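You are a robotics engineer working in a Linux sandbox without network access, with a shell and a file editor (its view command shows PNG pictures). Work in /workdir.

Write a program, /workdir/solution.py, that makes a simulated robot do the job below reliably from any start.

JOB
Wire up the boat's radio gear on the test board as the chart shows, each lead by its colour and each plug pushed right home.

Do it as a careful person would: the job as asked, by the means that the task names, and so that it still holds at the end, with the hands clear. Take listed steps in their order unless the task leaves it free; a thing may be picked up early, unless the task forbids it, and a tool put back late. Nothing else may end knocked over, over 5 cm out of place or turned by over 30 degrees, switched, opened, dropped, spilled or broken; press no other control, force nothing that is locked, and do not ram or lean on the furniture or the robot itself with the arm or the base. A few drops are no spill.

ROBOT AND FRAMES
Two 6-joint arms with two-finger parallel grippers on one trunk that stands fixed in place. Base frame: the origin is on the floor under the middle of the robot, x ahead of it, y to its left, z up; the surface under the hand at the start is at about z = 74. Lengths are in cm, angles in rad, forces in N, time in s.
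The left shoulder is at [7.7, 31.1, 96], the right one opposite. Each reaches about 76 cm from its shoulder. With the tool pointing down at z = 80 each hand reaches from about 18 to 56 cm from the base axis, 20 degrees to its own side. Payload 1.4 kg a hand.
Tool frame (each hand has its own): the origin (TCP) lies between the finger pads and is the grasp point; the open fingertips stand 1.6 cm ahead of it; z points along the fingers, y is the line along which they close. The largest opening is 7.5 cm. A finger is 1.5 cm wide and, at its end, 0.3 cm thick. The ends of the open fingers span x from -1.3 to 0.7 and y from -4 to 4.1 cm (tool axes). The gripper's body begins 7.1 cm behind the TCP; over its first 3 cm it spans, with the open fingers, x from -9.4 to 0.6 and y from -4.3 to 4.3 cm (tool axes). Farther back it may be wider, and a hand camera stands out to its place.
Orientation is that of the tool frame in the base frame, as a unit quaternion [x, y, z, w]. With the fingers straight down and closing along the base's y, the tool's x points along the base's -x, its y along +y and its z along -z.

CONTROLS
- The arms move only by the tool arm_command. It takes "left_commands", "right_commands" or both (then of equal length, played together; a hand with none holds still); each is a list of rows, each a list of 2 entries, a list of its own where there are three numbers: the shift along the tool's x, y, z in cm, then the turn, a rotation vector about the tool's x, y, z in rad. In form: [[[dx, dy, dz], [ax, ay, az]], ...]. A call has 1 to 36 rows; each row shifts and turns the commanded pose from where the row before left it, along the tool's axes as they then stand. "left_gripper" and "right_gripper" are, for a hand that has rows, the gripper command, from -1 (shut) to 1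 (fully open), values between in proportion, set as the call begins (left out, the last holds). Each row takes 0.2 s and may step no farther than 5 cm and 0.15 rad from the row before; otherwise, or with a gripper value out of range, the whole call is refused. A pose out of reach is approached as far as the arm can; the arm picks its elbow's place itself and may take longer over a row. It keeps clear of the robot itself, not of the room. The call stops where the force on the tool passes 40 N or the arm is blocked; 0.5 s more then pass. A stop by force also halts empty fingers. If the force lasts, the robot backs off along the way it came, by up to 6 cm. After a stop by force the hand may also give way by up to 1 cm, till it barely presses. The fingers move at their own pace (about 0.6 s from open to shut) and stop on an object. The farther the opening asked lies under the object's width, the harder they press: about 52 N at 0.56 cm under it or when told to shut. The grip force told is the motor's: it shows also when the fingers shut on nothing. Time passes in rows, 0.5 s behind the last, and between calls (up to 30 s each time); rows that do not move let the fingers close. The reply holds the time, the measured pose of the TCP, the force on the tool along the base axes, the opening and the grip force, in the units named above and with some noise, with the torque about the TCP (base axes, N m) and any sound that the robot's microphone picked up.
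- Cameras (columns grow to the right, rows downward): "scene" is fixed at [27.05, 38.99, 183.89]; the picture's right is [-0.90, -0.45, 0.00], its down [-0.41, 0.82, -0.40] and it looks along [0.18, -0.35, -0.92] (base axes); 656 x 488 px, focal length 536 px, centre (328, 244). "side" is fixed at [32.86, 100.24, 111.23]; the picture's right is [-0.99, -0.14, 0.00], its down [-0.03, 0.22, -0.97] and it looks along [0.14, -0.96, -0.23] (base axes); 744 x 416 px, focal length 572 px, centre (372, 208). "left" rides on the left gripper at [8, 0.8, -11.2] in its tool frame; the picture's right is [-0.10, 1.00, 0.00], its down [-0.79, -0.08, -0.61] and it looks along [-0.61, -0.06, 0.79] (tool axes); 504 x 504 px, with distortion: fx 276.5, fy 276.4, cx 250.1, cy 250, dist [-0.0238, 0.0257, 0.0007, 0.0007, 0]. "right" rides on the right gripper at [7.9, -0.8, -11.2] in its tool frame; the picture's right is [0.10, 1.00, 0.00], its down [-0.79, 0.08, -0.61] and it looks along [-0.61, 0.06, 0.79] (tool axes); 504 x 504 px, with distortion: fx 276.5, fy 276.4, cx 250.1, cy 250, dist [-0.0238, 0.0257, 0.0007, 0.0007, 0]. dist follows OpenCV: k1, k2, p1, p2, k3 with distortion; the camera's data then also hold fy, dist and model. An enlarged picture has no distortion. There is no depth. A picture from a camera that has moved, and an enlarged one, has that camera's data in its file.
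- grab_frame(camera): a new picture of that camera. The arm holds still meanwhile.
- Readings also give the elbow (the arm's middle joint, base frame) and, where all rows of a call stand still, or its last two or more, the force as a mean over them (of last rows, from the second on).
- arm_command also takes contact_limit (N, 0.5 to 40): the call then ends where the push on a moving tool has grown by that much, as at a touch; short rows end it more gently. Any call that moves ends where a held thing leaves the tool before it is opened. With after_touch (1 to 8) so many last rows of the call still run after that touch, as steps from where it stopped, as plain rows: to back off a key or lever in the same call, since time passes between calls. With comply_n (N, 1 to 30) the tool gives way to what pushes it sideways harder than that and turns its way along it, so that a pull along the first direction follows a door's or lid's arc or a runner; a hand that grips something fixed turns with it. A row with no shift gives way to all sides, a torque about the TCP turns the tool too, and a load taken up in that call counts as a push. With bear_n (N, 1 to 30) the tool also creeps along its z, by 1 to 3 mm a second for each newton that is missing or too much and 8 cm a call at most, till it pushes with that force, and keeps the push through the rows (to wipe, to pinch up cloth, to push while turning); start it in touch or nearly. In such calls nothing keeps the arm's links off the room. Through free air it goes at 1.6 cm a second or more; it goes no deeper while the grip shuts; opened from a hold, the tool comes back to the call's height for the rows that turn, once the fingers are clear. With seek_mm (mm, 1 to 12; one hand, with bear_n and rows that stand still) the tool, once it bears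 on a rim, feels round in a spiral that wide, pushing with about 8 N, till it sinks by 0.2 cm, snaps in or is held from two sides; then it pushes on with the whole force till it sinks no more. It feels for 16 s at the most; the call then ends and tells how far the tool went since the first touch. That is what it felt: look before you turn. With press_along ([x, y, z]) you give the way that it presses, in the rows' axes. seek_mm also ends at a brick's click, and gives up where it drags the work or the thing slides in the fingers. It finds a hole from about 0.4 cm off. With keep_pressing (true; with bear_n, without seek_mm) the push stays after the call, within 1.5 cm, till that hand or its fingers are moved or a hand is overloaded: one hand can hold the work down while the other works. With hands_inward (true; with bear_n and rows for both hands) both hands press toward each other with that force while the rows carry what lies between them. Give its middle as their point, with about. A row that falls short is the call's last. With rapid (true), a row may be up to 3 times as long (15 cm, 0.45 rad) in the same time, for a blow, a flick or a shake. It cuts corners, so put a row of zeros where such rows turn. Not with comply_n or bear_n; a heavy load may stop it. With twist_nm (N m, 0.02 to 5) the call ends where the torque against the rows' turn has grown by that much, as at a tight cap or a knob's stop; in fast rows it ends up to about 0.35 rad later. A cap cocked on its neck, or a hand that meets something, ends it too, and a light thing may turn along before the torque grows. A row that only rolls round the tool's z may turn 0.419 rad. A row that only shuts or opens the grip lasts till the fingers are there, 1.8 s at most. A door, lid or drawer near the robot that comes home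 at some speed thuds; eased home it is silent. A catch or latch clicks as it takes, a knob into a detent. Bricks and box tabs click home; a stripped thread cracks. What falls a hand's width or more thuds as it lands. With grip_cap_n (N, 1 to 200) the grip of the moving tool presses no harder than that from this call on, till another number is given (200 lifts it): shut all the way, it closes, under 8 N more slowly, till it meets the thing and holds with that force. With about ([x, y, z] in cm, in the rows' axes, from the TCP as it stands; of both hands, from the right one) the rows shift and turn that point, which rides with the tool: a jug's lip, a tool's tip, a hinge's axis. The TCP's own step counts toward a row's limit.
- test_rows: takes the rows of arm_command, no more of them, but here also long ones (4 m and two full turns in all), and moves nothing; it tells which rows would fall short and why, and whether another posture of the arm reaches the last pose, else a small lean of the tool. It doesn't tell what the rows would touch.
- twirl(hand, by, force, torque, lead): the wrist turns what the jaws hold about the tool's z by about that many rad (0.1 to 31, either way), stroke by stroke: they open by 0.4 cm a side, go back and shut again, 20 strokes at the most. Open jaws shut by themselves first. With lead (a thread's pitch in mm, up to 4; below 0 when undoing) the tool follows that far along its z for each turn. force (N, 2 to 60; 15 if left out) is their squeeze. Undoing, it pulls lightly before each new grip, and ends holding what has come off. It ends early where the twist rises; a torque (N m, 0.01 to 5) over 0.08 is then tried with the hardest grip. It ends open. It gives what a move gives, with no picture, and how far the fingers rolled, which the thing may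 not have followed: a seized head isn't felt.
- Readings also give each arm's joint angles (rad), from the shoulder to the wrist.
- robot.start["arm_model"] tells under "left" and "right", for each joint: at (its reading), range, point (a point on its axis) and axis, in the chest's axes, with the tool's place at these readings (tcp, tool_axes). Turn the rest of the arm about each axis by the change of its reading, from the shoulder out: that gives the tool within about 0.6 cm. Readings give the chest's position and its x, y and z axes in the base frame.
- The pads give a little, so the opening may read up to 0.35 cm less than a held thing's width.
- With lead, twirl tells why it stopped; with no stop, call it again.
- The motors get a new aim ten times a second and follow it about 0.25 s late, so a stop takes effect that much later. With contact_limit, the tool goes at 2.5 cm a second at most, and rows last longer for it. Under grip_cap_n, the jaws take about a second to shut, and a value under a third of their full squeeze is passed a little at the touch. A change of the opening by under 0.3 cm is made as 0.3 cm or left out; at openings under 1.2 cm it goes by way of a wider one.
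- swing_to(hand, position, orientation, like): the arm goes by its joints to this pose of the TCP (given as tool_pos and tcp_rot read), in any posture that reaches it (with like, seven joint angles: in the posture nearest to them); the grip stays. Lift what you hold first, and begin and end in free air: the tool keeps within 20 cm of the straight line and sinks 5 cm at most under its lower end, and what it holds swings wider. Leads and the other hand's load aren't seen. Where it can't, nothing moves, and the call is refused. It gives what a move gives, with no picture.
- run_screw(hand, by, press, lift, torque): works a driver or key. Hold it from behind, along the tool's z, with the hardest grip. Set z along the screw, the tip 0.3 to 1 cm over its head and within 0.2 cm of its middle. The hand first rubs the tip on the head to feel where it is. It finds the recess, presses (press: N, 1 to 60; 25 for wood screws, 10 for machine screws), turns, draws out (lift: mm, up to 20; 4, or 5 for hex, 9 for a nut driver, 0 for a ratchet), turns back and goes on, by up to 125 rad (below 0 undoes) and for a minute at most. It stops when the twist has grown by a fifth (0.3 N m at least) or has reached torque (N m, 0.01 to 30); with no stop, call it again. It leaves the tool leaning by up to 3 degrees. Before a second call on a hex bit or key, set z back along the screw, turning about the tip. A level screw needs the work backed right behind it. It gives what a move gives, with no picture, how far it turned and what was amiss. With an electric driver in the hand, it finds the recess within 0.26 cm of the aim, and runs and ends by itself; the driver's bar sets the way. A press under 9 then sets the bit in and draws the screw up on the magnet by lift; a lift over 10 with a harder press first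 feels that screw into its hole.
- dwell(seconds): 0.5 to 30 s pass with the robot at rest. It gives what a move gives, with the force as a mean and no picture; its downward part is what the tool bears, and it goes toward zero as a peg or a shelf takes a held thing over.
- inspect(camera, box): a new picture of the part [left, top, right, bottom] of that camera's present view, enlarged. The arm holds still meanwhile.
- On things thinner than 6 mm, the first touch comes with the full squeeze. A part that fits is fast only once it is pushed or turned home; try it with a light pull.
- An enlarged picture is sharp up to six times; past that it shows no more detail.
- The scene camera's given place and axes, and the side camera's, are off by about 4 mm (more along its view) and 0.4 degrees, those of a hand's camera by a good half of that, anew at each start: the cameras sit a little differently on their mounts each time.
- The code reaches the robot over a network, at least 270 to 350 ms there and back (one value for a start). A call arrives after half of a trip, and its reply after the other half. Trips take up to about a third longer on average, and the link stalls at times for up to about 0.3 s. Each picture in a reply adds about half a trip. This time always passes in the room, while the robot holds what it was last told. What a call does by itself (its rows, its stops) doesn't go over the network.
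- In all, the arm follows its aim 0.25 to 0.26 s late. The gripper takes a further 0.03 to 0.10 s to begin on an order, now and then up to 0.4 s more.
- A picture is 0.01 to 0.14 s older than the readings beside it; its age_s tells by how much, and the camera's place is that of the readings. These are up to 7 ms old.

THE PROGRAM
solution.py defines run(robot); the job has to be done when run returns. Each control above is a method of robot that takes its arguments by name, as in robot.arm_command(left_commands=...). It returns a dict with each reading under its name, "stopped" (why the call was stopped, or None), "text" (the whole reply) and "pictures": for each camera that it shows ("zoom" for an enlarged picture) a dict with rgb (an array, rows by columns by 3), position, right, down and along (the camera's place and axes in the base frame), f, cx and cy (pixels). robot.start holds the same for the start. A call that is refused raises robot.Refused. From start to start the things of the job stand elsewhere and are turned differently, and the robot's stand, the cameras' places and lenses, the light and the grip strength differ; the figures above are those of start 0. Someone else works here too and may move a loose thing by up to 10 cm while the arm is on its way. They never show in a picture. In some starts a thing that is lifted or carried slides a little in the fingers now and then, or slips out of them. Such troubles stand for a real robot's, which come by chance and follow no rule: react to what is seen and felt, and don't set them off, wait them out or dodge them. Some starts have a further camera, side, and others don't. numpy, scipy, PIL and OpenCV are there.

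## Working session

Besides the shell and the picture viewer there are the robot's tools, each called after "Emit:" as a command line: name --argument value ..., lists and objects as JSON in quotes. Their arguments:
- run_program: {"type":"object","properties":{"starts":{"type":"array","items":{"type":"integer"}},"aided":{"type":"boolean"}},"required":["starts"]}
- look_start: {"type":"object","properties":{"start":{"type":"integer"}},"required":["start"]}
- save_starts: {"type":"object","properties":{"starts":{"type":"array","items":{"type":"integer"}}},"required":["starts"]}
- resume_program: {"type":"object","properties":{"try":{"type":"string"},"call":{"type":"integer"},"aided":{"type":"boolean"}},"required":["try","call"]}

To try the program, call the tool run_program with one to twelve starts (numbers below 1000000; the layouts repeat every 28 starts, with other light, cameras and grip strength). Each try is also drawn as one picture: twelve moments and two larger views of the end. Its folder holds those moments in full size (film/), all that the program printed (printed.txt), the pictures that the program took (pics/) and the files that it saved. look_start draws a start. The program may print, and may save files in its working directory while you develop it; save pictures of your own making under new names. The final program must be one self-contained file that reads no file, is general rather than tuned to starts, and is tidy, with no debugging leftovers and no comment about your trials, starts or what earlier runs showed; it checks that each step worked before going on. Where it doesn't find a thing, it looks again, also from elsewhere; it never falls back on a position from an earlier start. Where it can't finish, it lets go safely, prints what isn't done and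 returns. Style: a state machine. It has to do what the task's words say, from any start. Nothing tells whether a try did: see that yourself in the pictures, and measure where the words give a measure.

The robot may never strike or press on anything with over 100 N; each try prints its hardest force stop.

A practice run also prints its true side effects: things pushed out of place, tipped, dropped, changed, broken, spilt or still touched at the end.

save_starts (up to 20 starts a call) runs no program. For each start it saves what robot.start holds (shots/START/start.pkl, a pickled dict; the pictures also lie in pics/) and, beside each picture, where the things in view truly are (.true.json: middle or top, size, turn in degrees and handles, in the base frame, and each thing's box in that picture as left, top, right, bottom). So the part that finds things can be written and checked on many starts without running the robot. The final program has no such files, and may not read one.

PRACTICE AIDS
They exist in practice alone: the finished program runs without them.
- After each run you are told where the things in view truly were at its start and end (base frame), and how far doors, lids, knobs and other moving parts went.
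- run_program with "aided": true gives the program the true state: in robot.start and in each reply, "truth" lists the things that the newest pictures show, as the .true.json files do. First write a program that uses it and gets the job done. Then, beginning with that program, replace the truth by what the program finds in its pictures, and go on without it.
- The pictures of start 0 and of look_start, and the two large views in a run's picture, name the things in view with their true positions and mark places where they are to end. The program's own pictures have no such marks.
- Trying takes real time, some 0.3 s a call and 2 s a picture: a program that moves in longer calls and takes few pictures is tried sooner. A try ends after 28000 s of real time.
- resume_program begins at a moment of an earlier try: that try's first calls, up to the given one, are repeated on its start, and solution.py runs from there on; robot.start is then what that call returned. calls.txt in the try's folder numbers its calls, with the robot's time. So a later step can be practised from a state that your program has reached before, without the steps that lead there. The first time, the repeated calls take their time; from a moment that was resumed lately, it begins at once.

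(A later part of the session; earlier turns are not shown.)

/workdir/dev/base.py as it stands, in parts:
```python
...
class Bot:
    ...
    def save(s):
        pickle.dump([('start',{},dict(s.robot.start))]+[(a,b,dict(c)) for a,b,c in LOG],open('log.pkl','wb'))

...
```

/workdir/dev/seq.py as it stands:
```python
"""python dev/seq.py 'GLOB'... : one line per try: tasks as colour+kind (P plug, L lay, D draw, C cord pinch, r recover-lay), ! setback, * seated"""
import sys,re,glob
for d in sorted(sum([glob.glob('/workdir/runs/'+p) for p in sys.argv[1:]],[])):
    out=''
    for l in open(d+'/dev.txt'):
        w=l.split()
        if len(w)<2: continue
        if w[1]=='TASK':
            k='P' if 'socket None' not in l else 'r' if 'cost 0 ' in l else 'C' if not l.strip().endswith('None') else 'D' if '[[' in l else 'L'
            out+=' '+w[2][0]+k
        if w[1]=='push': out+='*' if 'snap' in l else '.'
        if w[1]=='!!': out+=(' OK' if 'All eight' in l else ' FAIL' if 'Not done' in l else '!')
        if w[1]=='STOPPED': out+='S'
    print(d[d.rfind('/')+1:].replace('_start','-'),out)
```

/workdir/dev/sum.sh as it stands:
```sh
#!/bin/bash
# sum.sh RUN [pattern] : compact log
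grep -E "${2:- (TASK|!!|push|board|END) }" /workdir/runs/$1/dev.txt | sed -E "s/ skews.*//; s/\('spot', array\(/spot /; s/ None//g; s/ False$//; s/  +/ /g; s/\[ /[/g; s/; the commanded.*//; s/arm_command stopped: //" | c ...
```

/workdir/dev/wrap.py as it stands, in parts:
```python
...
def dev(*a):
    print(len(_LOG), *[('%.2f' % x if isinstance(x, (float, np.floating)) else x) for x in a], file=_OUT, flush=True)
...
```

Emit:
run_program --starts '[141,142,143,144,145,146,147,148,149,150,151,152]'

```text
start 141: the program ran to its end; ended at 938 s after 447 calls; force stops 1, the hardest at 40 N; side effects: none; picture: runs/044_start141/film.png
truly, at the start (base frame, cm): green lead middle [54.3, 30.2, 74.2]; green plug middle [36.1, 32.0, 74.6], turned 84.0 degrees; green plug middle [72.5, 28.3, 74.6], turned -96.0 degrees; blue lead middle [44.1, 5.5, 74.2]; blue plug middle [43.3, 23.7, 74.6], turned 3.0 degrees; blue plug middle [45.0, -12.8, 74.6], turned -177.0 degrees; yellow lead middle [40.7, -0.3, 74.2]; yellow plug middle [37.6, 20.1, 74.6], turned 9.0 degrees; yellow plug middle [44.0, -20.6, 74.6], turned -171.0 degrees; red lead middle [53.8, -35.3, 74.2]; red plug middle [35.8, -33.1, 74.6], turned 83.0 degrees; radio test board middle [58.0, -2.5, 80.2], turned -81.0 degrees; scrap tray middle [38.5, 41.0, 75.4], turned -90.0 degrees
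truly, at the end (base frame, cm): green lead middle [39.4, 14.3, 75.9]; green plug middle [49.4, 13.2, 77.7], turned -81.0 degrees; green plug middle [48.3, 19.3, 77.7], turned -80.0 degrees; blue lead middle [43.2, 2.4, 76.1]; blue plug middle [50.3, 8.3, 77.7], turned -80.0 degrees; blue plug middle [51.4, 2.2, 77.7], turned -79.0 degrees; yellow lead middle [44.9, -16.2, 75.9]; yellow plug middle [52.0, -2.8, 77.7], turned -78.0 degrees; yellow plug middle [56.1, -25.9, 77.7], turned -80.0 degrees; red lead middle [44.3, -13.0, 76.0]; red plug middle [52.9, -7.6, 77.7], turned -81.0 degrees; red plug middle [54.5, -16.4, 77.7], turned -79.0 degrees; scrap tray middle [38.5, 41.0, 75.4], turned -90.0 degrees; motor clamp middle [36.8, 57.0, 74.5], turned -95.0 degrees; thumb nut middle [42.3, 57.0, 74.8], turned 0.0 degrees; launch hull middle [52.0, 55.0, 79.0], turned -90.0 degrees
All eight plugs are home.

start 142: the program ran to its end; ended at 869 s after 411 calls; force stops 0; side effects: none; picture: runs/044_start142/film.png
truly, at the start (base frame, cm): green lead middle [58.7, 15.1, 74.2]; green plug middle [40.5, 17.2, 74.6], turned 83.0 degrees; green plug middle [76.9, 13.0, 74.6], turned -97.0 degrees; blue lead middle [34.9, -18.2, 74.3]; blue plug middle [26.4, -2.3, 74.6], turned 27.0 degrees; blue plug middle [38.0, -35.1, 74.6], turned 173.0 degrees; yellow lead middle [31.5, -14.1, 74.2]; yellow plug middle [35.6, 4.7, 74.6], turned 19.0 degrees; yellow plug middle [29.9, -32.3, 74.6], turned -143.0 degrees; red lead middle [54.0, -51.2, 74.2]; red plug middle [36.3, -54.5, 74.6], turned 100.0 degrees; red plug middle [71.8, -48.1, 74.6], turned -80.0 degrees; radio test board middle [53.1, -15.7, 80.2], turned -88.0 degrees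; scrap tray middle [33.5, 26.0, 75.4], turned -90.0 degrees
truly, at the end (base frame, cm): green lead middle [36.4, 3.9, 76.2]; green plug middle [46.4, 1.1, 77.7], turned 89.0 degrees; green plug middle [46.1, 7.3, 77.7], turned -91.0 degrees; blue lead middle [38.6, -3.8, 76.0]; blue plug middle [46.8, -10.1, 77.7], turned -88.0 degrees; blue plug middle [46.5, -3.9, 77.7], turned -88.0 degrees; yellow lead middle [37.9, -26.7, 75.5]; yellow plug middle [46.7, -15.1, 77.7], turned -87.0 degrees; yellow plug middle [47.6, -38.6, 77.6], turned -87.0 degrees; red lead middle [37.6, -24.6, 75.8]; red plug middle [46.9, -20.1, 77.7], turned -88.0 degrees; red plug middle [47.2, -28.9, 77.6], turned -87.0 degrees; motor clamp middle [31.8, 42.0, 74.5], turned -95.0 degrees; scrap tray middle [33.5, 26.0, 75.4], turned -90.0 degrees; thumb nut middle [37.3, 42.0, 74.8], turned 0.0 degrees; launch hull middle [47.0, 40.0, 79.0], turned -90.0 degrees
All eight plugs are home.

start 143: the program ran to its end; ended at 924 s after 477 calls; force stops 0; side effects: none; picture: runs/044_start143/film.png
truly, at the start (base frame, cm): green lead middle [57.5, 28.6, 74.2]; green plug middle [39.4, 25.9, 74.6], turned 98.0 degrees; green plug middle [75.6, 31.2, 74.6], turned -82.0 degrees; blue lead middle [45.4, -6.4, 74.2]; blue plug middle [45.2, 11.9, 74.6], turned 1.0 degrees; blue plug middle [45.6, -24.7, 74.6], turned -179.0 degrees; yellow lead middle [40.3, -1.7, 74.2]; yellow plug middle [40.9, 18.8, 74.6], turned -2.0 degrees; yellow plug middle [39.8, -22.3, 74.6], turned 178.0 degrees; red lead middle [58.7, -31.5, 74.2]; red plug middle [41.5, -36.9, 74.6], turned 107.0 degrees; red plug middle [76.0, -26.2, 74.6], turned -73.0 degrees; radio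 test board middle [54.7, -3.3, 80.2], turned -88.0 degrees; scrap tray middle [38.5, 41.0, 75.4], turned -90.0 degrees
truly, at the end (base frame, cm): green lead middle [45.5, 13.3, 76.2]; green plug middle [47.7, 19.7, 77.7], turned -88.0 degrees; green plug middle [47.9, 13.5, 77.7], turned -88.0 degrees; blue lead middle [39.9, 8.3, 76.0]; blue plug middle [48.4, 2.3, 77.7], turned -88.0 degrees; blue plug middle [48.1, 8.5, 77.7], turned -88.0 degrees; yellow lead middle [39.5, -14.2, 75.8]; yellow plug middle [48.3, -2.8, 77.7], turned -86.0 degrees; yellow plug middle [49.2, -26.2, 77.7], turned -88.0 degrees; red lead middle [39.7, -11.2, 75.4]; red plug middle [47.5, -0.4, 74.6], turned -31.0 degrees; red plug middle [48.8, -16.6, 77.8], turned -83.0 degrees; scrap tray middle [38.5, 41.0, 75.4], turned -90.0 degrees; motor clamp middle [36.8, 57.0, 74.5], turned -95.0 degrees; thumb nut middle [42.3, 57.0, 74.8], turned 0.0 degrees; launch hull middle [52.0, 55.0, 79.0], turned -90.0 degrees
Not done: red (1 not home)

start 144: the program ran to its end; ended at 1103 s after 528 calls; force stops 1, the hardest at 40 N; side effects: none; picture: runs/044_start144/film.png
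truly, at the start (base frame, cm): green lead middle [53.8, 19.8, 74.2]; green plug middle [35.5, 20.0, 74.6], turned 89.0 degrees; green plug middle [72.1, 19.5, 74.6], turned -91.0 degrees; blue lead middle [37.2, -9.4, 74.2]; blue plug middle [37.9, 8.9, 74.6], turned -2.0 degrees; blue plug middle [36.6, -27.7, 74.6], turned 178.0 degrees; yellow lead middle [31.3, -16.0, 74.2]; yellow plug middle [31.8, 4.6, 74.6], turned -1.0 degrees; yellow plug middle [31.0, -36.5, 74.6], turned 179.0 degrees; red lead middle [53.8, -36.6, 74.2]; red plug middle [35.8, -35.8, 74.6], turned 88.0 degrees; red plug middle [71.9, -37.3, 74.6], turned -92.0 degrees; radio test board middle [52.4, -10.2, 80.3], turned -89.0 degrees; scrap tray middle [33.5, 31.0, 75.4], turned -90.0 degrees; wiring chart middle [69.7, -4.7, 87.3], turned -89.0 degrees
truly, at the end (base frame, cm): green lead middle [37.1, 7.6, 76.1]; green plug middle [45.9, 6.8, 77.7], turned -93.0 degrees; green plug middle [46.0, 13.0, 77.7], turned -91.0 degrees; blue lead middle [37.7, 2.4, 76.0]; blue plug middle [45.6, -4.4, 77.7], turned -92.0 degrees; blue plug middle [45.7, 1.8, 77.7], turned -91.0 degrees; yellow lead middle [35.6, -20.4, 75.7]; yellow plug middle [45.2, -9.4, 77.7], turned -91.0 degrees; yellow plug middle [44.6, -32.9, 77.7], turned -91.0 degrees; red lead middle [35.8, -20.8, 76.3]; red plug middle [45.1, -14.4, 77.7], turned -92.0 degrees; red plug middle [44.8, -23.2, 77.7], turned -92.0 degrees; scrap tray middle [33.5, 31.0, 75.4], turned -90.0 degrees; motor clamp middle [31.8, 47.0, 74.5], turned -95.0 degrees; thumb nut middle [37.3, 47.0, 74.8], turned 0.0 degrees; launch hull middle [47.0, 45.0, 79.0], turned -90.0 degrees
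All eight plugs are home.

start 145: the program ran to its end; ended at 961 s after 456 calls; force stops 1, the hardest at 40 N; side effects: none; picture: runs/044_start145/film.png
truly, at the start (base frame, cm): green lead middle [51.5, 23.7, 74.2]; green plug middle [33.2, 23.4, 74.6], turned 91.0 degrees; green plug middle [69.8, 23.9, 74.6], turned -89.0 degrees; blue lead middle [36.3, -9.6, 74.2]; blue plug middle [36.4, 8.7, 74.6], turned 0.0 degrees; blue plug middle [36.2, -27.9, 74.6], turned 180.0 degrees; yellow lead middle [43.9, -1.1, 74.2]; yellow plug middle [45.1, 19.5, 74.6], turned -3.0 degrees; yellow plug middle [42.8, -21.6, 74.6], turned 177.0 degrees; red lead middle [56.8, -32.2, 74.3]; red plug middle [38.9, -34.2, 74.6], turned 96.0 degrees; radio test board middle [55.4, -4.9, 80.3], turned -93.0 degrees; scrap tray middle [33.5, 36.0, 75.4], turned -90.0 degrees
truly, at the end (base frame, cm): green lead middle [40.4, 17.1, 76.0]; green plug middle [49.9, 12.4, 77.7], turned -94.0 degrees; green plug middle [50.3, 18.6, 77.7], turned -95.0 degrees; blue lead middle [41.3, 8.2, 76.0]; blue plug middle [49.0, 1.3, 77.7], turned -95.0 degrees; blue plug middle [49.5, 7.5, 77.7], turned -95.0 degrees; yellow lead middle [38.1, -14.6, 75.9]; yellow plug middle [48.4, -3.7, 77.7], turned -93.0 degrees; yellow plug middle [46.5, -27.1, 77.7], turned -95.0 degrees; red lead middle [38.4, -11.6, 76.0]; red plug middle [48.0, -8.7, 77.7], turned -104.0 degrees; red plug middle [47.3, -17.5, 77.7], turned -93.0 degrees; scrap tray middle [33.5, 36.0, 75.4], turned -90.0 degrees; motor clamp middle [31.8, 52.0, 74.5], turned -95.0 degrees; thumb nut middle [37.3, 52.0, 74.8], turned 0.0 degrees; launch hull middle [47.0, 50.0, 79.0], turned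 -90.0 degrees
All eight plugs are home.

start 146: the program ran to its end; ended at 1616 s after 722 calls; force stops 2, the hardest at 40 N; side effects: none; picture: runs/044_start146/film.png
truly, at the start (base frame, cm): green lead middle [60.2, 14.7, 74.2]; green plug middle [42.0, 13.1, 74.6], turned 95.0 degrees; green plug middle [78.4, 16.3, 74.6], turned -85.0 degrees; blue lead middle [43.3, -22.0, 74.2]; blue plug middle [43.3, -3.7, 74.6], turned 0.0 degrees; blue plug middle [43.3, -40.3, 74.6], turned -180.0 degrees; yellow lead middle [39.2, -14.5, 74.2]; yellow plug middle [42.2, 5.8, 74.6], turned -8.0 degrees; yellow plug middle [36.4, -34.9, 74.6], turned 172.0 degrees; red lead middle [52.6, -47.6, 74.2]; red plug middle [34.9, -51.1, 74.6], turned 101.0 degrees; red plug middle [70.4, -44.3, 74.6], turned -79.0 degrees; motor clamp middle [36.8, 42.0, 74.5], turned -95.0 degrees; thumb nut middle [42.3, 42.0, 74.8], turned 0.0 degrees; scrap tray middle [38.5, 26.0, 75.4], turned -90.0 degrees; new motor middle [39.4, 54.2, 75.1], turned -86.0 degrees
truly, at the end (base frame, cm): green lead middle [39.3, 0.7, 76.1]; green plug middle [48.5, 1.5, 77.7], turned 102.0 degrees; green plug middle [47.4, 7.6, 77.7], turned -73.0 degrees; blue lead middle [44.5, -11.1, 76.3]; blue plug middle [50.6, -9.5, 77.7], turned -80.0 degrees; blue plug middle [49.5, -3.4, 77.7], turned -79.0 degrees; yellow lead middle [45.0, -28.6, 75.7]; yellow plug middle [55.6, -37.5, 77.7], turned 101.0 degrees; yellow plug middle [51.3, -14.4, 77.7], turned -84.0 degrees; red lead middle [43.6, -24.8, 75.8]; red plug middle [52.2, -19.3, 77.7], turned -80.0 degrees; red plug middle [53.8, -28.0, 77.7], turned -79.0 degrees; motor clamp middle [36.8,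 42.0, 74.5], turned -95.0 degrees; scrap tray middle [38.5, 26.0, 75.4], turned -90.0 degrees; thumb nut middle [42.3, 42.0, 74.8], turned 0.0 degrees; launch hull middle [52.0, 40.0, 79.0], turned -90.0 degrees
All eight plugs are home.

start 147: the program ran to its end; ended at 837 s after 419 calls; force stops 1, the hardest at 40 N; side effects: none; picture: runs/044_start147/film.png
truly, at the start (base frame, cm): green lead middle [51.5, 22.6, 74.2]; green plug middle [33.3, 21.1, 74.6], turned 95.0 degrees; green plug middle [69.8, 24.0, 74.6], turned -85.0 degrees; blue lead middle [39.5, -3.4, 74.2]; blue plug middle [40.4, 14.9, 74.6], turned -3.0 degrees; blue plug middle [38.6, -21.7, 74.6], turned 177.0 degrees; yellow lead middle [32.7, -8.2, 74.2]; yellow plug middle [36.1, 12.1, 74.6], turned -9.0 degrees; yellow plug middle [29.4, -28.5, 74.6], turned 171.0 degrees; red lead middle [47.8, -36.9, 74.2]; red plug middle [30.0, -34.1, 74.6], turned 81.0 degrees; red plug middle [65.7, -39.9, 74.6], turned -99.0 degrees; radio test board middle [49.9, -8.0, 80.2], turned -91.0 degrees; scrap tray middle [33.5, 36.0, 75.4], turned -90.0 degrees
truly, at the end (base frame, cm): green lead middle [34.1, 12.8, 76.0]; green plug middle [44.0, 9.0, 77.7], turned -90.0 degrees; green plug middle [44.0, 15.2, 77.7], turned -91.0 degrees; blue lead middle [35.7, 4.2, 76.1]; blue plug middle [43.9, -2.2, 77.7], turned -91.0 degrees; blue plug middle [43.9, 4.0, 77.7], turned -90.0 degrees; yellow lead middle [34.3, -18.5, 75.8]; yellow plug middle [43.6, -7.2, 77.7], turned -90.0 degrees; yellow plug middle [43.4, -30.7, 77.7], turned -90.0 degrees; red lead middle [34.1, -16.0, 76.2]; red plug middle [43.6, -12.2, 77.7], turned 100.0 degrees; red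 plug middle [43.5, -21.0, 77.7], turned -90.0 degrees; scrap tray middle [33.5, 36.0, 75.4], turned -90.0 degrees; motor clamp middle [31.8, 52.0, 74.5], turned -95.0 degrees; thumb nut middle [37.3, 52.0, 74.8], turned 0.0 degrees; launch hull middle [47.0, 50.0, 79.0], turned -90.0 degrees
All eight plugs are home.

start 148: the program ran to its end; ended at 947 s after 454 calls; force stops 1, the hardest at 45 N; side effects: none; picture: runs/044_start148/film.png
truly, at the start (base frame, cm): green lead middle [55.6, 20.8, 74.3]; green plug middle [37.3, 19.9, 74.6], turned 93.0 degrees; green plug middle [73.8, 21.5, 74.6], turned -87.0 degrees; blue lead middle [33.5, -4.4, 74.2]; blue plug middle [29.1, 12.9, 74.6], turned 2.0 degrees; blue plug middle [38.4, -21.8, 74.6], turned -169.0 degrees; yellow lead middle [32.6, -0.2, 74.3]; yellow plug middle [31.9, 20.4, 74.6], turned 9.0 degrees; yellow plug middle [33.0, -20.8, 74.6], turned -172.0 degrees; red lead middle [53.2, -37.1, 74.2]; red plug middle [35.1, -37.8, 74.6], turned 92.0 degrees; red plug middle [71.3, -36.5, 74.6], turned -88.0 degrees; radio test board middle [51.9, -6.9, 80.3], turned -100.0 degrees; scrap tray middle [33.5, 36.0, 75.4], turned -90.0 degrees
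truly, at the end (base frame, cm): green lead middle [34.9, 12.6, 76.1]; green plug middle [44.1, 10.5, 77.7], turned 100.0 degrees; green plug middle [44.5, 16.7, 77.7], turned 85.0 degrees; blue lead middle [34.9, 5.0, 76.2]; blue plug middle [43.4, -0.7, 77.7], turned -94.0 degrees; blue plug middle [43.8, 5.5, 77.7], turned -93.0 degrees; yellow lead middle [32.9, -16.6, 75.7]; yellow plug middle [42.9, -5.7, 77.7], turned -93.0 degrees; yellow plug middle [41.4, -29.1, 77.7], turned -93.0 degrees; red lead middle [33.2, -13.1, 75.8]; red plug middle [42.6, -10.7, 77.7], turned -93.0 degrees; red plug middle [42.0, -19.5, 77.7], turned -94.0 degrees; scrap tray middle [33.5, 36.0, 75.4], turned -90.0 degrees; motor clamp middle [31.8, 52.0, 74.5], turned -95.0 degrees; thumb nut middle [37.3, 52.0, 74.8], turned 0.0 degrees; launch hull middle [47.0, 50.0, 79.0], turned -90.0 degrees
All eight plugs are home.

start 149: the program ran to its end; ended at 1327 s after 591 calls; force stops 0; side effects: none; picture: runs/044_start149/film.png
truly, at the start (base frame, cm): green lead middle [51.9, 23.8, 74.2]; green plug middle [33.7, 21.6, 74.6], turned 97.0 degrees; green plug middle [70.0, 26.0, 74.6], turned -83.0 degrees; blue lead middle [39.0, -7.1, 74.2]; blue plug middle [41.5, 11.0, 74.6], turned -11.0 degrees; blue plug middle [37.2, -25.2, 74.6], turned 174.0 degrees; yellow lead middle [40.7, -0.6, 74.3]; yellow plug middle [40.4, 19.7, 74.6], turned -8.0 degrees; yellow plug middle [41.0, -21.0, 74.6], turned 178.0 degrees; red lead middle [57.2, -34.8, 74.2]; red plug middle [39.6, -39.3, 74.6], turned 104.0 degrees; red plug middle [74.7, -30.5, 74.6], turned -76.0 degrees; scrap tray middle [33.5, 36.0, 75.4], turned -90.0 degrees; motor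 clamp middle [31.8, 52.0, 74.5], turned -95.0 degrees; thumb nut middle [37.3, 52.0, 74.8], turned 0.0 degrees; launch hull middle [47.0, 50.0, 79.0], turned -90.0 degrees
truly, at the end (base frame, cm): green lead middle [37.2, 11.3, 76.2]; green plug middle [46.7, 10.8, 77.7], turned 100.0 degrees; green plug middle [46.0, 17.0, 77.7], turned 98.0 degrees; blue lead middle [41.5, -0.5, 76.6]; blue plug middle [48.7, -0.2, 77.7], turned -81.0 degrees; blue plug middle [47.7, 6.0, 77.7], turned -81.0 degrees; yellow lead middle [45.5, -16.9, 75.9]; yellow plug middle [49.2, -5.1, 77.7], turned 103.0 degrees; yellow plug middle [52.9, -28.4, 77.7], turned -80.0 degrees; red lead middle [41.3, -14.8, 75.9]; red plug middle [50.0, -10.1, 77.7], turned -81.0 degrees; red plug middle [51.4, -18.8, 77.7], turned -81.0 degrees; scrap tray middle [33.5, 36.0, 75.4], turned -90.0 degrees; motor clamp middle [31.8, 52.0, 74.5], turned -95.0 degrees; thumb nut middle [37.3, 52.0, 74.8], turned 0.0 degrees; launch hull middle [47.0, 50.0, 79.0], turned -90.0 degrees
All eight plugs are home.

start 150: the program ran to its end; ended at 976 s after 443 calls; force stops 2, the hardest at 40 N; side effects: none; picture: runs/044_start150/film.png
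truly, at the start (base frame, cm): green lead middle [47.9, 24.9, 74.2]; green plug middle [29.7, 27.0, 74.6], turned 83.0 degrees; green plug middle [66.0, 22.7, 74.6], turned -97.0 degrees; blue lead middle [38.4, -13.7, 74.2]; blue plug middle [36.6, 4.5, 74.6], turned 6.0 degrees; blue plug middle [40.3, -31.9, 74.6], turned -174.0 degrees; yellow lead middle [30.3, -11.3, 74.2]; yellow plug middle [31.9, 9.2, 74.6], turned -4.0 degrees; yellow plug middle [28.7, -31.8, 74.6], turned 176.0 degrees; red lead middle [47.4, -39.1, 74.2]; red plug middle [29.3, -39.7, 74.6], turned 91.0 degrees; red plug middle [65.4, -38.8, 74.6], turned -89.0 degrees; radio test board middle [53.6, -6.3, 80.2], turned -97.0 degrees; scrap tray middle [33.5, 36.0, 75.4], turned -90.0 degrees
truly, at the end (base frame, cm): green lead middle [39.5, 16.7, 76.0]; green plug middle [48.7, 11.3, 77.7], turned -95.0 degrees; green plug middle [49.4, 17.5, 77.7], turned -96.0 degrees; blue lead middle [39.8, 6.9, 76.0]; blue plug middle [47.6, 0.2, 77.7], turned -96.0 degrees; blue plug middle [48.3, 6.4, 77.7], turned -95.0 degrees; yellow lead middle [36.6, -15.4, 75.7]; yellow plug middle [46.9, -4.8, 77.7], turned -95.0 degrees; yellow plug middle [44.7, -28.2, 77.7], turned -94.0 degrees; red lead middle [36.8, -12.7, 75.9]; red plug middle [46.4, -9.8, 77.7], turned -94.0 degrees; red plug middle [45.6, -18.5, 77.7], turned -95.0 degrees; scrap tray middle [33.5, 36.0, 75.4], turned -90.0 degrees; motor clamp middle [31.8, 52.0, 74.5], turned -95.0 degrees; thumb nut middle [37.3, 52.0, 74.8], turned 0.0 degrees; launch hull middle [47.0, 50.0, 79.0], turned -90.0 degrees
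All eight plugs are home.

start 151: the program ran to its end; ended at 755 s after 365 calls; force stops 0; side effects: none; picture: runs/044_start151/film.png
truly, at the start (base frame, cm): green lead middle [47.7, 25.8, 74.2]; green plug middle [29.4, 26.2, 74.6], turned 89.0 degrees; green plug middle [66.0, 25.3, 74.6], turned -91.0 degrees; blue lead middle [39.0, 1.1, 74.2]; blue plug middle [38.1, 19.4, 74.6], turned 3.0 degrees; blue plug middle [40.0, -17.2, 74.6], turned -177.0 degrees; yellow lead middle [28.2, -9.6, 74.2]; yellow plug middle [29.1, 11.0, 74.6], turned -3.0 degrees; yellow plug middle [27.3, -30.1, 74.6], turned 177.0 degrees; red lead middle [48.6, -37.4, 74.2]; red plug middle [30.7, -40.3, 74.6], turned 99.0 degrees; red plug middle [66.4, -34.6, 74.6], turned -81.0 degrees; radio test board middle [50.8, -6.2, 80.2], turned -93.0 degrees; scrap tray middle [33.5, 36.0, 75.4], turned -90.0 degrees; launch hull middle [47.0, 50.0, 79.0], turned -90.0 degrees
truly, at the end (base frame, cm): green lead middle [36.0, 15.6, 76.0]; green plug middle [45.6, 11.1, 77.7], turned -93.0 degrees; green plug middle [45.9, 17.3, 77.7], turned -93.0 degrees; blue lead middle [35.4, 4.3, 76.1]; blue plug middle [45.3, 6.1, 77.7], turned -94.0 degrees; blue plug middle [45.0, -0.1, 77.7], turned -93.0 degrees; yellow lead middle [34.7, -16.2, 75.7]; yellow plug middle [44.5, -5.1, 77.7], turned -93.0 degrees; yellow plug middle [43.3, -28.6, 77.7], turned -92.0 degrees; red lead middle [34.6, -15.1, 76.2]; red plug middle [44.3, -10.1, 77.7], turned 88.0 degrees; red plug middle [43.8, -18.9, 77.7], turned 88.0 degrees; scrap tray middle [33.5, 36.0, 75.4], turned -90.0 degrees; motor clamp middle [31.8, 52.0, 74.5], turned -95.0 degrees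; thumb nut middle [37.3, 52.0, 74.8], turned 0.0 degrees; launch hull middle [47.0, 50.0, 79.0], turned -90.0 degrees
All eight plugs are home.

start 152: the program ran to its end; ended at 886 s after 422 calls; force stops 1, the hardest at 40 N; side effects: none; picture: runs/044_start152/film.png
truly, at the start (base frame, cm): green lead middle [54.6, 21.3, 74.2]; green plug middle [36.6, 24.4, 74.6], turned 80.0 degrees; green plug middle [72.7, 18.3, 74.6], turned -100.0 degrees; blue lead middle [37.7, -5.4, 74.2]; blue plug middle [38.2, 12.9, 74.6], turned -1.0 degrees; blue plug middle [37.3, -23.7, 74.6], turned 179.0 degrees; yellow lead middle [31.9, -5.2, 74.2]; yellow plug middle [32.8, 15.4, 74.6], turned -2.0 degrees; yellow plug middle [31.1, -25.7, 74.6], turned 178.0 degrees; red lead middle [50.6, -39.9, 74.2]; red plug middle [32.7, -37.6, 74.6], turned 82.0 degrees; red plug middle [68.5, -42.5, 74.6], turned -98.0 degrees; radio test board middle [50.5, -8.1, 80.2], turned -98.0 degrees; scrap tray middle [33.5, 36.0, 75.4], turned -90.0 degrees
truly, at the end (base frame, cm): green lead middle [37.7, 14.7, 76.1]; green plug middle [46.9, 9.6, 77.7], turned -94.0 degrees; green plug middle [47.8, 15.8, 77.7], turned -99.0 degrees; blue lead middle [37.9, 5.9, 76.1]; blue plug middle [45.3, -1.4, 77.7], turned -99.0 degrees; blue plug middle [46.2, 4.7, 77.7], turned -98.0 degrees; yellow lead middle [33.6, -16.1, 75.6]; yellow plug middle [44.3, -6.4, 77.7], turned -98.0 degrees; yellow plug middle [40.9, -29.6, 77.6], turned -98.0 degrees; red lead middle [34.0, -13.1, 75.9]; red plug middle [43.6, -11.3, 77.7], turned -97.0 degrees; red plug middle [42.4, -20.0, 77.7], turned -99.0 degrees; scrap tray middle [33.5, 36.0, 75.4],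 turned -90.0 degrees; motor clamp middle [31.8, 52.0, 74.5], turned -95.0 degrees; thumb nut middle [37.3, 52.0, 74.8], turned 0.0 degrees; launch hull middle [47.0, 50.0, 79.0], turned -90.0 degrees
All eight plugs are home.
```

```bash
cd /workdir; python dev/seq.py '044*' | cut -c1-900; cat runs/044_start143/printed.txt | cut -c1-200 | tail -30; cat dev/maps.py | head -30
```

```text
044-141  yL bP* bP* gDS gP* gP* yP! yr yP* yC yP* rD rP.* rP* OK
044-142  yL bP.* gD gP* gP* bL bP.* yP* yP* rD rP* rP* OK
044-143  yL bP* gD gP* gC gL gP* bL bP* yL yP* yP* rD rP* FAIL
044-144  yL bPS....* gD gP! gP! gL bP* yP* yP* rD rP* rP* gP.* gCS! gC gC! gP* OK
044-145  yL bPS...* gD gP* gP* bP* yP* yP* rD rP! rr rP* rP* OK
044-146  yL bPS.* gD gL gP...* gP..S...! gr gP..* bL bP* yL yL yP* yL yPS! yr yP* rD rP* rP* OK
044-147  yL bP* gD gPS.* gP* bP! br bP* yP.* yP* rD rP* rP* OK
044-148  yL bP* gD gP! gP! gr gP* gPS! gP* bP.* yP* yP* rD rP* rP* OK
044-149  yL bP* gD gP.* gP..* bL bP* yL yP* yC! yC! yC yP.* rD rP* rP....S.....S.....S.! rr rP* OK
044-150  yL bPS...* gD gP.* gP* bP* yP* yP* rD rPS.* rP* OK
044-151  yL bP* bP* gD gP* gP* yP* yP* rD rP* rP* OK
044-152  yLS! yr bP* gD gP* gP* bP* yP* yP* rD rP! rr rP.* rP* OK
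Not done: red (1 not home)
import sys,glob,numpy as np
from PIL import Image,ImageDraw
sys.path.insert(0,'/workdir/dev');from data import rundir;d=rundir(sys.argv[1]);F=sorted(glob.glob(d+'/map*.png'))
if len(sys.argv)>2: F=[F[int(i)] for i in sys.argv[2:]]
I=[]
for f in F:
    im=Image.open(f).crop((20,40,520,250));ImageDraw.Draw(im).text((2,2),f[-6:-4],fill=(255,255,0));I.append(np.array(im))
c=min(3,len(I))
while len(I)%c: I.append(I[0]*0)
Image.fromarray(np.vstack([np.hstack(I[i:i+c]) for i in range(0,len(I),c)])).save('/workdir/v/m.png')
```

View /workdir/runs/044_start143/film.png

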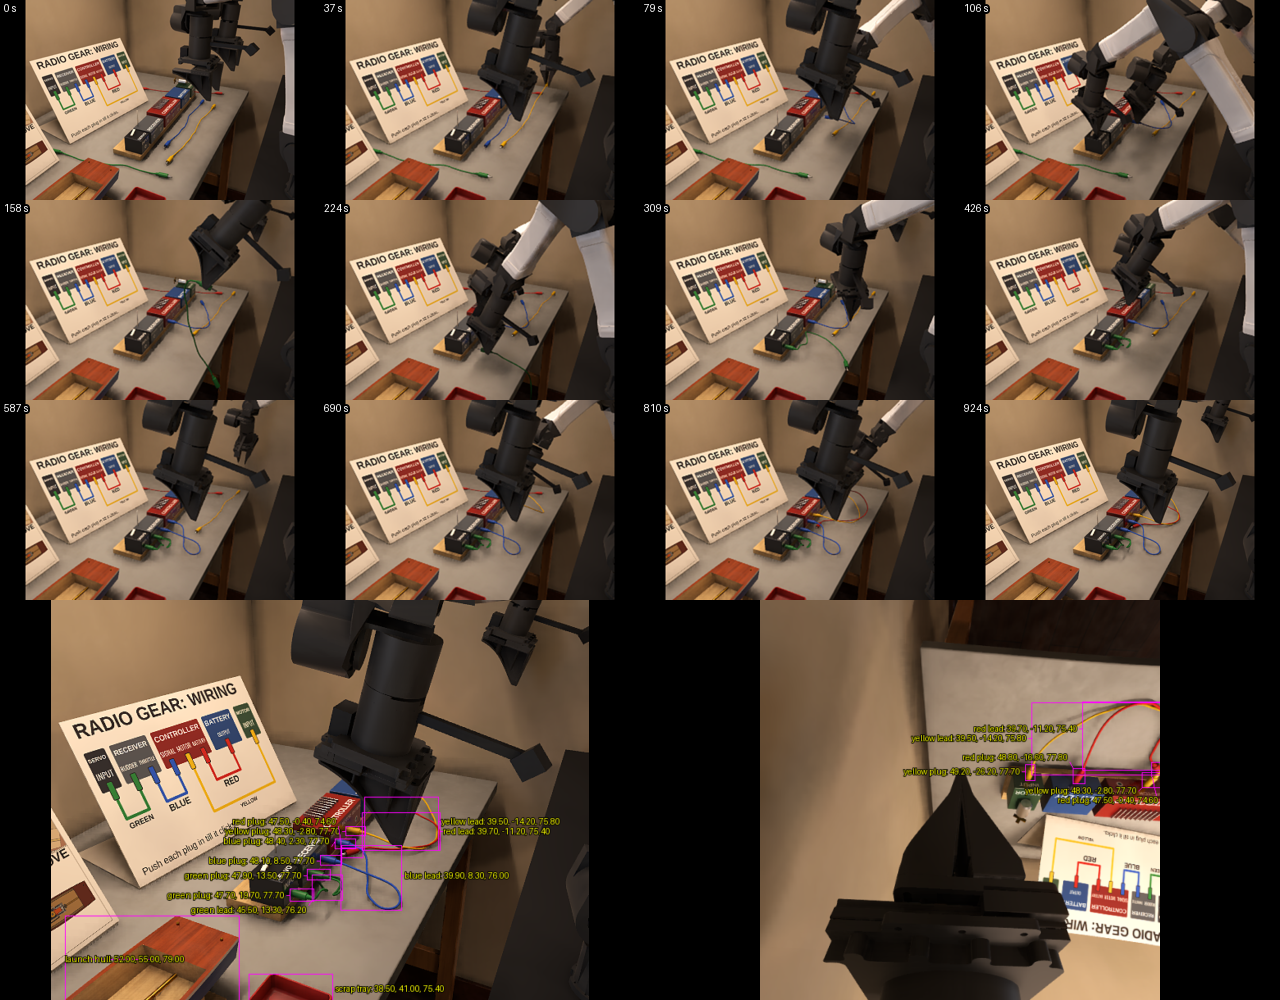

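```bash
cd /workdir; ls runs/044_start143/ | head -50; python dev/maps.py 044_start143 -13 -12 -11 -10 -9 -8 -7 -1 -2; dev/sum.sh 044_start143 ' (TASK|!!|END|STOPPED) ' | tail -8 | cut -c1-260
```

```text
calls.txt
dev.txt
film
film.png
log.pkl
map00.png
map01.png
map02.png
map03.png
map04.png
map05.png
map06.png
map07.png
map08.png
map09.png
map10.png
map11.png
map12.png
map13.png
map14.png
map15.png
map16.png
map17.png
map18.png
map19.png
map20.png
map21.png
pics
printed.txt
solution.py
state0.pkl
state127.pkl
state154.pkl
state183.pkl
state219.pkl
state241.pkl
state26.pkl
state279.pkl
state301.pkl
state334.pkl
state368.pkl
state400.pkl
state433.pkl
state438.pkl
state443.pkl
state448.pkl
state453.pkl
state458.pkl
state463.pkl
state468.pkl
246 TASK blue [-9.8 -14.4] -60.00 left [35. 0. 0.] False 3.20 cost 0.23 socket 12.00 ()
284 TASK yellow [-15.6 -36. ] -96.00 right [35. 0. 0.] False 3.20 cost 4.89 socket spot [-18.6, -38.6]), -96) ()
306 TASK yellow [-17.6 -38. ] -96.00 right [35. 0. 0.] False 3.20 cost 1.23 socket -22.65 ()
339 TASK yellow [-10.4 4.8] 54.00 right [35. 0. 0.] False 3.20 cost 0.46 socket 0.80 ()
373 TASK red [-9.6 -33. ] -168.00 right [20. 0. 0.] True 3.20 cost 5.35 socket spot [-7.4, -6.4]), 144) [[-3.0, -34.0, 26.0], [-21.0, -34.0, 28.0]]
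405 TASK red [-7.2 -38.4] -84.00 right [35. 0. 0.] False 3.20 cost 1.99 socket -13.05 ()
477 !! Not done: red (1 not home)
477 END real 1094
```

View /workdir/v/m.png

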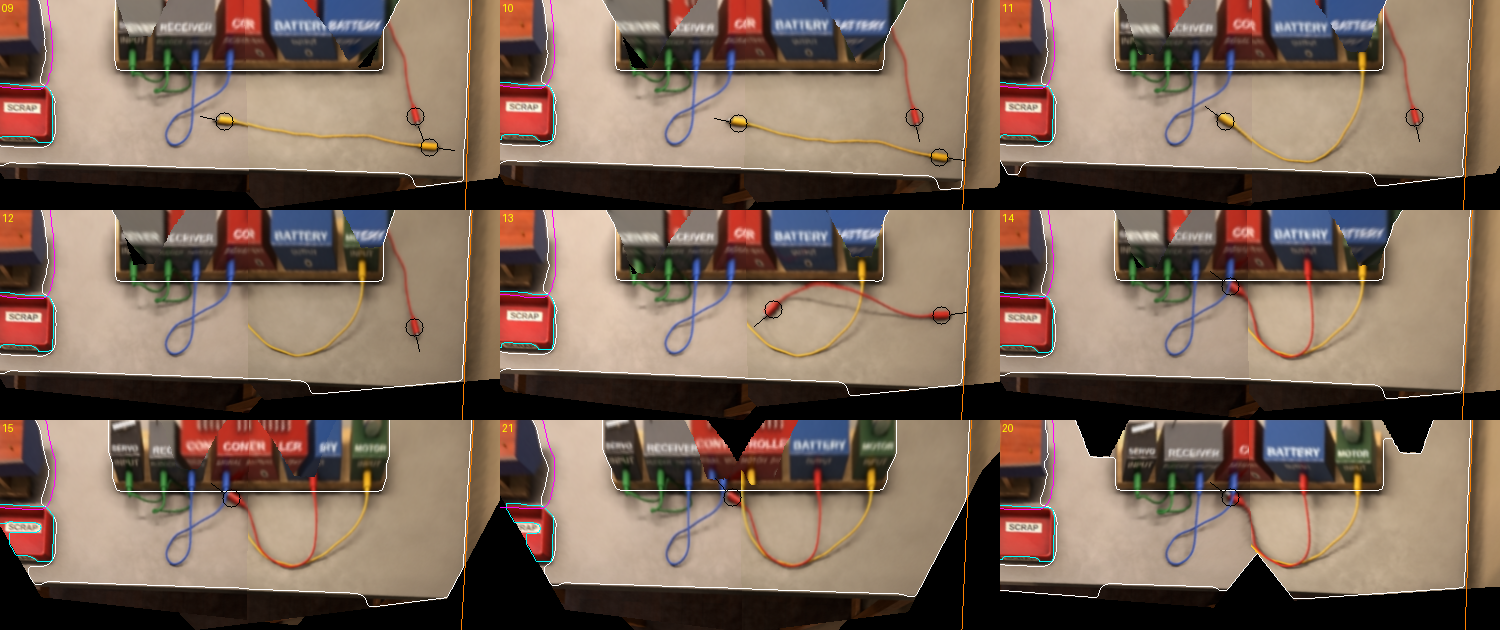

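```bash
cd /workdir; cat dev/mates.py | head -40; cat > dev/reds.py <<'E'
import sys,glob,re,numpy as np
from PIL import Image,ImageDraw
I=[]
for d in sorted(sum([glob.glob('/workdir/runs/'+a) for a in sys.argv[2:]],[])):
    n=-1;hit=None
    for l in open(d+'/dev.txt'):
        if 'SURVEY' in l or ' survey' in l: n+=1
        if ' TASK '+sys.argv[1] in l and '26.0' in l: hit=n
    if hit is None: continue
    for k in (1,2):
        try: im=Image.open(d+'/map%02d.png'%(hit+k)).crop((140,60,500,240))
        except Exception: im=Image.new('RGB',(360,180))
        ImageDraw.Draw(im).text((2,2),d[-3:]+' %d'%(hit+k),fill=(255,255,0));I.append(np.array(im))
c=4
while len(I)%c: I.append(I[0]*0)
Image.fromarray(np.vstack([np.hstack(I[i:i+c]) for i in range(0,len(I),c)])).save('/workdir/v/m.png')
E
grep -m5 -i survey runs/044_start143/dev.txt | cut -c1-200; python dev/reds.py red '044*'
```

```text
"""how the loose mate moves when the first end of a lead is plugged"""
import sys,re,glob,numpy as np
rows=[]
for d in sorted(sum([glob.glob('/workdir/runs/'+p) for p in sys.argv[1:]],[])):
    P=None;T=None;bad=False;S=[]
    for l in open(d+'/dev.txt'):
        w=l.split()
        if len(w)<2: continue
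        if w[1]=='plugs':
            N=[(m[0],*map(float,m[1:])) for m in re.findall(r'(\w)\((-?[\d.]+),(-?[\d.]+),(-?\d+)\|',l)]
            if T and not bad and P:
                c,xy,s=T;b=[p for p in P if p[0]==c];a=[p for p in N if p[0]==c]
                if len(b)==2 and len(a)<=1:
                    m=max(b,key=lambda p:np.hypot(p[1]-xy[0],p[2]-xy[1]));o=min(b,key=lambda p:np.hypot(p[1]-xy[0],p[2]-xy[1]))
                    rows.append((d.split('/')[-1].replace('_start','-'),c,o[1:],s,m[1:],a[0][1:] if a else None))
            P=N;T=None;bad=False
        if w[1]=='TASK' and 'socket None' not in l:
            T=(w[2][0],np.array(l[l.index('[')+1:l.index(']')].split(),float),float(w[w.index('socket')+1]))
        if w[1]=='!!': bad=True
import pickle;pickle.dump(rows,open('/tmp/mates.pkl','wb'))
for r in sorted(rows,key=lambda r:(r[1],(37 if r[1]=='y' else 32)-np.hypot(r[4][0],r[4][1]-r[3]))):
    n,c,o,s,m,a=r;slack=(37 if c=='y' else 32)-np.hypot(m[0],m[1]-s)
    if c in 'gr': print(n,c,'own(%.0f,%.0f)'%o[:2],'s%.0f'%s,'mate(%.0f,%.0f,%.0f)'%m,'slack %.0f'%slack,'->',a and '(%.0f,%.0f,%.0f)'%a)
print(len(rows))
```

View /workdir/v/m.png

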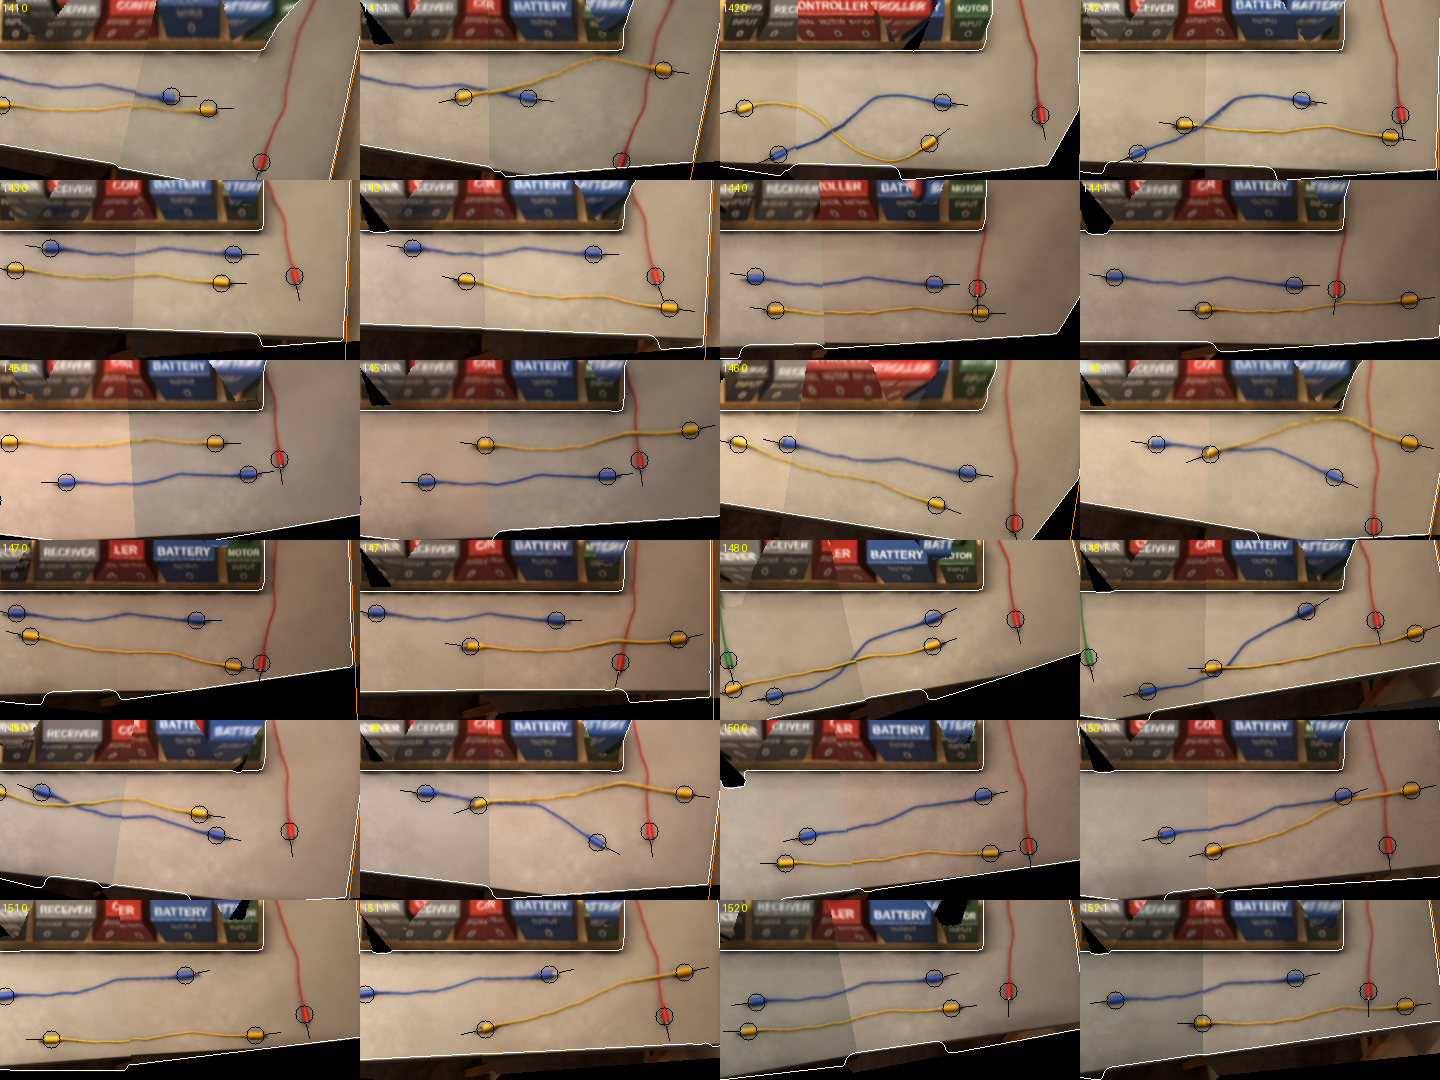

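```bash
cd /workdir; sed -i "s/if 'SURVEY' in l or ' survey' in l: n+=1/if l.split()[1:2]==['plugs']: n+=1/" dev/reds.py; python dev/reds.py red '044*'; python dev/mates.py '042*' '043*' '044*' | grep ' r '
```

```text
042-108 r own(-7,-5) s-4 mate(-15,-39,-96) slack -6 -> (-16,-31,-78)
043-132 r own(-5,-4) s-4 mate(-8,-40,-78) slack -5 -> (-10,-32,-66)
042-110 r own(-5,-5) s-4 mate(-3,-39,-66) slack -3 -> (-7,-30,-60)
043-130 r own(-15,-1) s-4 mate(-10,-37,-78) slack -2 -> (-12,-30,-72)
044-150 r own(-17,-7) s-4 mate(-0,-38,-54) slack -1 -> (-6,-30,-48)
044-149 r own(-15,-3) s-4 mate(-4,-37,-54) slack -1 -> (-7,-31,-60)
044-146 r own(-14,-3) s-4 mate(-5,-37,-54) slack -1 -> (-8,-32,-54)
044-144 r own(-17,-6) s-4 mate(-14,-34,-144) slack -1 -> (-15,-35,-102)
043-112 r own(-14,1) s-4 mate(-6,-34,-66) slack 2 -> (-7,-31,-60)
044-141 r own(-17,1) s-4 mate(-9,-32,-54) slack 3 -> (-10,-30,-60)
044-151 r own(-15,1) s-4 mate(-5,-32,-84) slack 3 -> (-5,-33,-60)
043-134 r own(-17,2) s-4 mate(-7,-32,-90) slack 4 -> (-7,-34,-66)
043-135 r own(-14,5) s-4 mate(-9,-31,-72) slack 4 -> (-11,-30,-54)
043-138 r own(-15,2) s-4 mate(-9,-30,-120) slack 5 -> (-9,-33,-66)
044-145 r own(-19,-6) s-4 mate(-8,-30,-6) slack 5 -> (-10,-28,-60)
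044-147 r own(-14,5) s-4 mate(-8,-30,-72) slack 5 -> (-9,-29,-66)
043-137 r own(-17,-0) s-4 mate(-2,-31,-36) slack 5 -> (-5,-29,-42)
042-100 r own(-14,3) s-4 mate(-5,-28,-108) slack 7 -> (-7,-33,-60)
042-105 r own(-12,5) s-4 mate(-3,-28,-102) slack 8 -> (-4,-31,-48)
042-106 r own(-10,5) s-4 mate(-3,-27,-36) slack 9 -> (-4,-26,-42)
044-152 r own(-17,11) s-4 mate(-9,-24,-54) slack 10 -> (-10,-24,-36)
043-129 r own(-12,-32) s-13 mate(-13,3,120) slack 11 -> (-14,4,66)
044-148 r own(-3,-33) s-13 mate(-14,0,120) slack 13 -> (-15,5,60)
044-142 r own(-4,-37) s-13 mate(-15,-4,90) slack 14 -> (-17,-2,24)
044-143 r own(-7,-38) s-13 mate(-6,-5,132) slack 22 -> (-1,4,54)
042-104 r own(-22,-38) s-13 mate(-5,-6,78) slack 23 -> (-2,-3,12)
042-103 r own(7,-32) s-13 mate(-4,-6,72) slack 24 -> (-5,-5,12)
042-107 r own(2,-36) s-13 mate(-5,-8,60) slack 25 -> (-5,-6,0)
```

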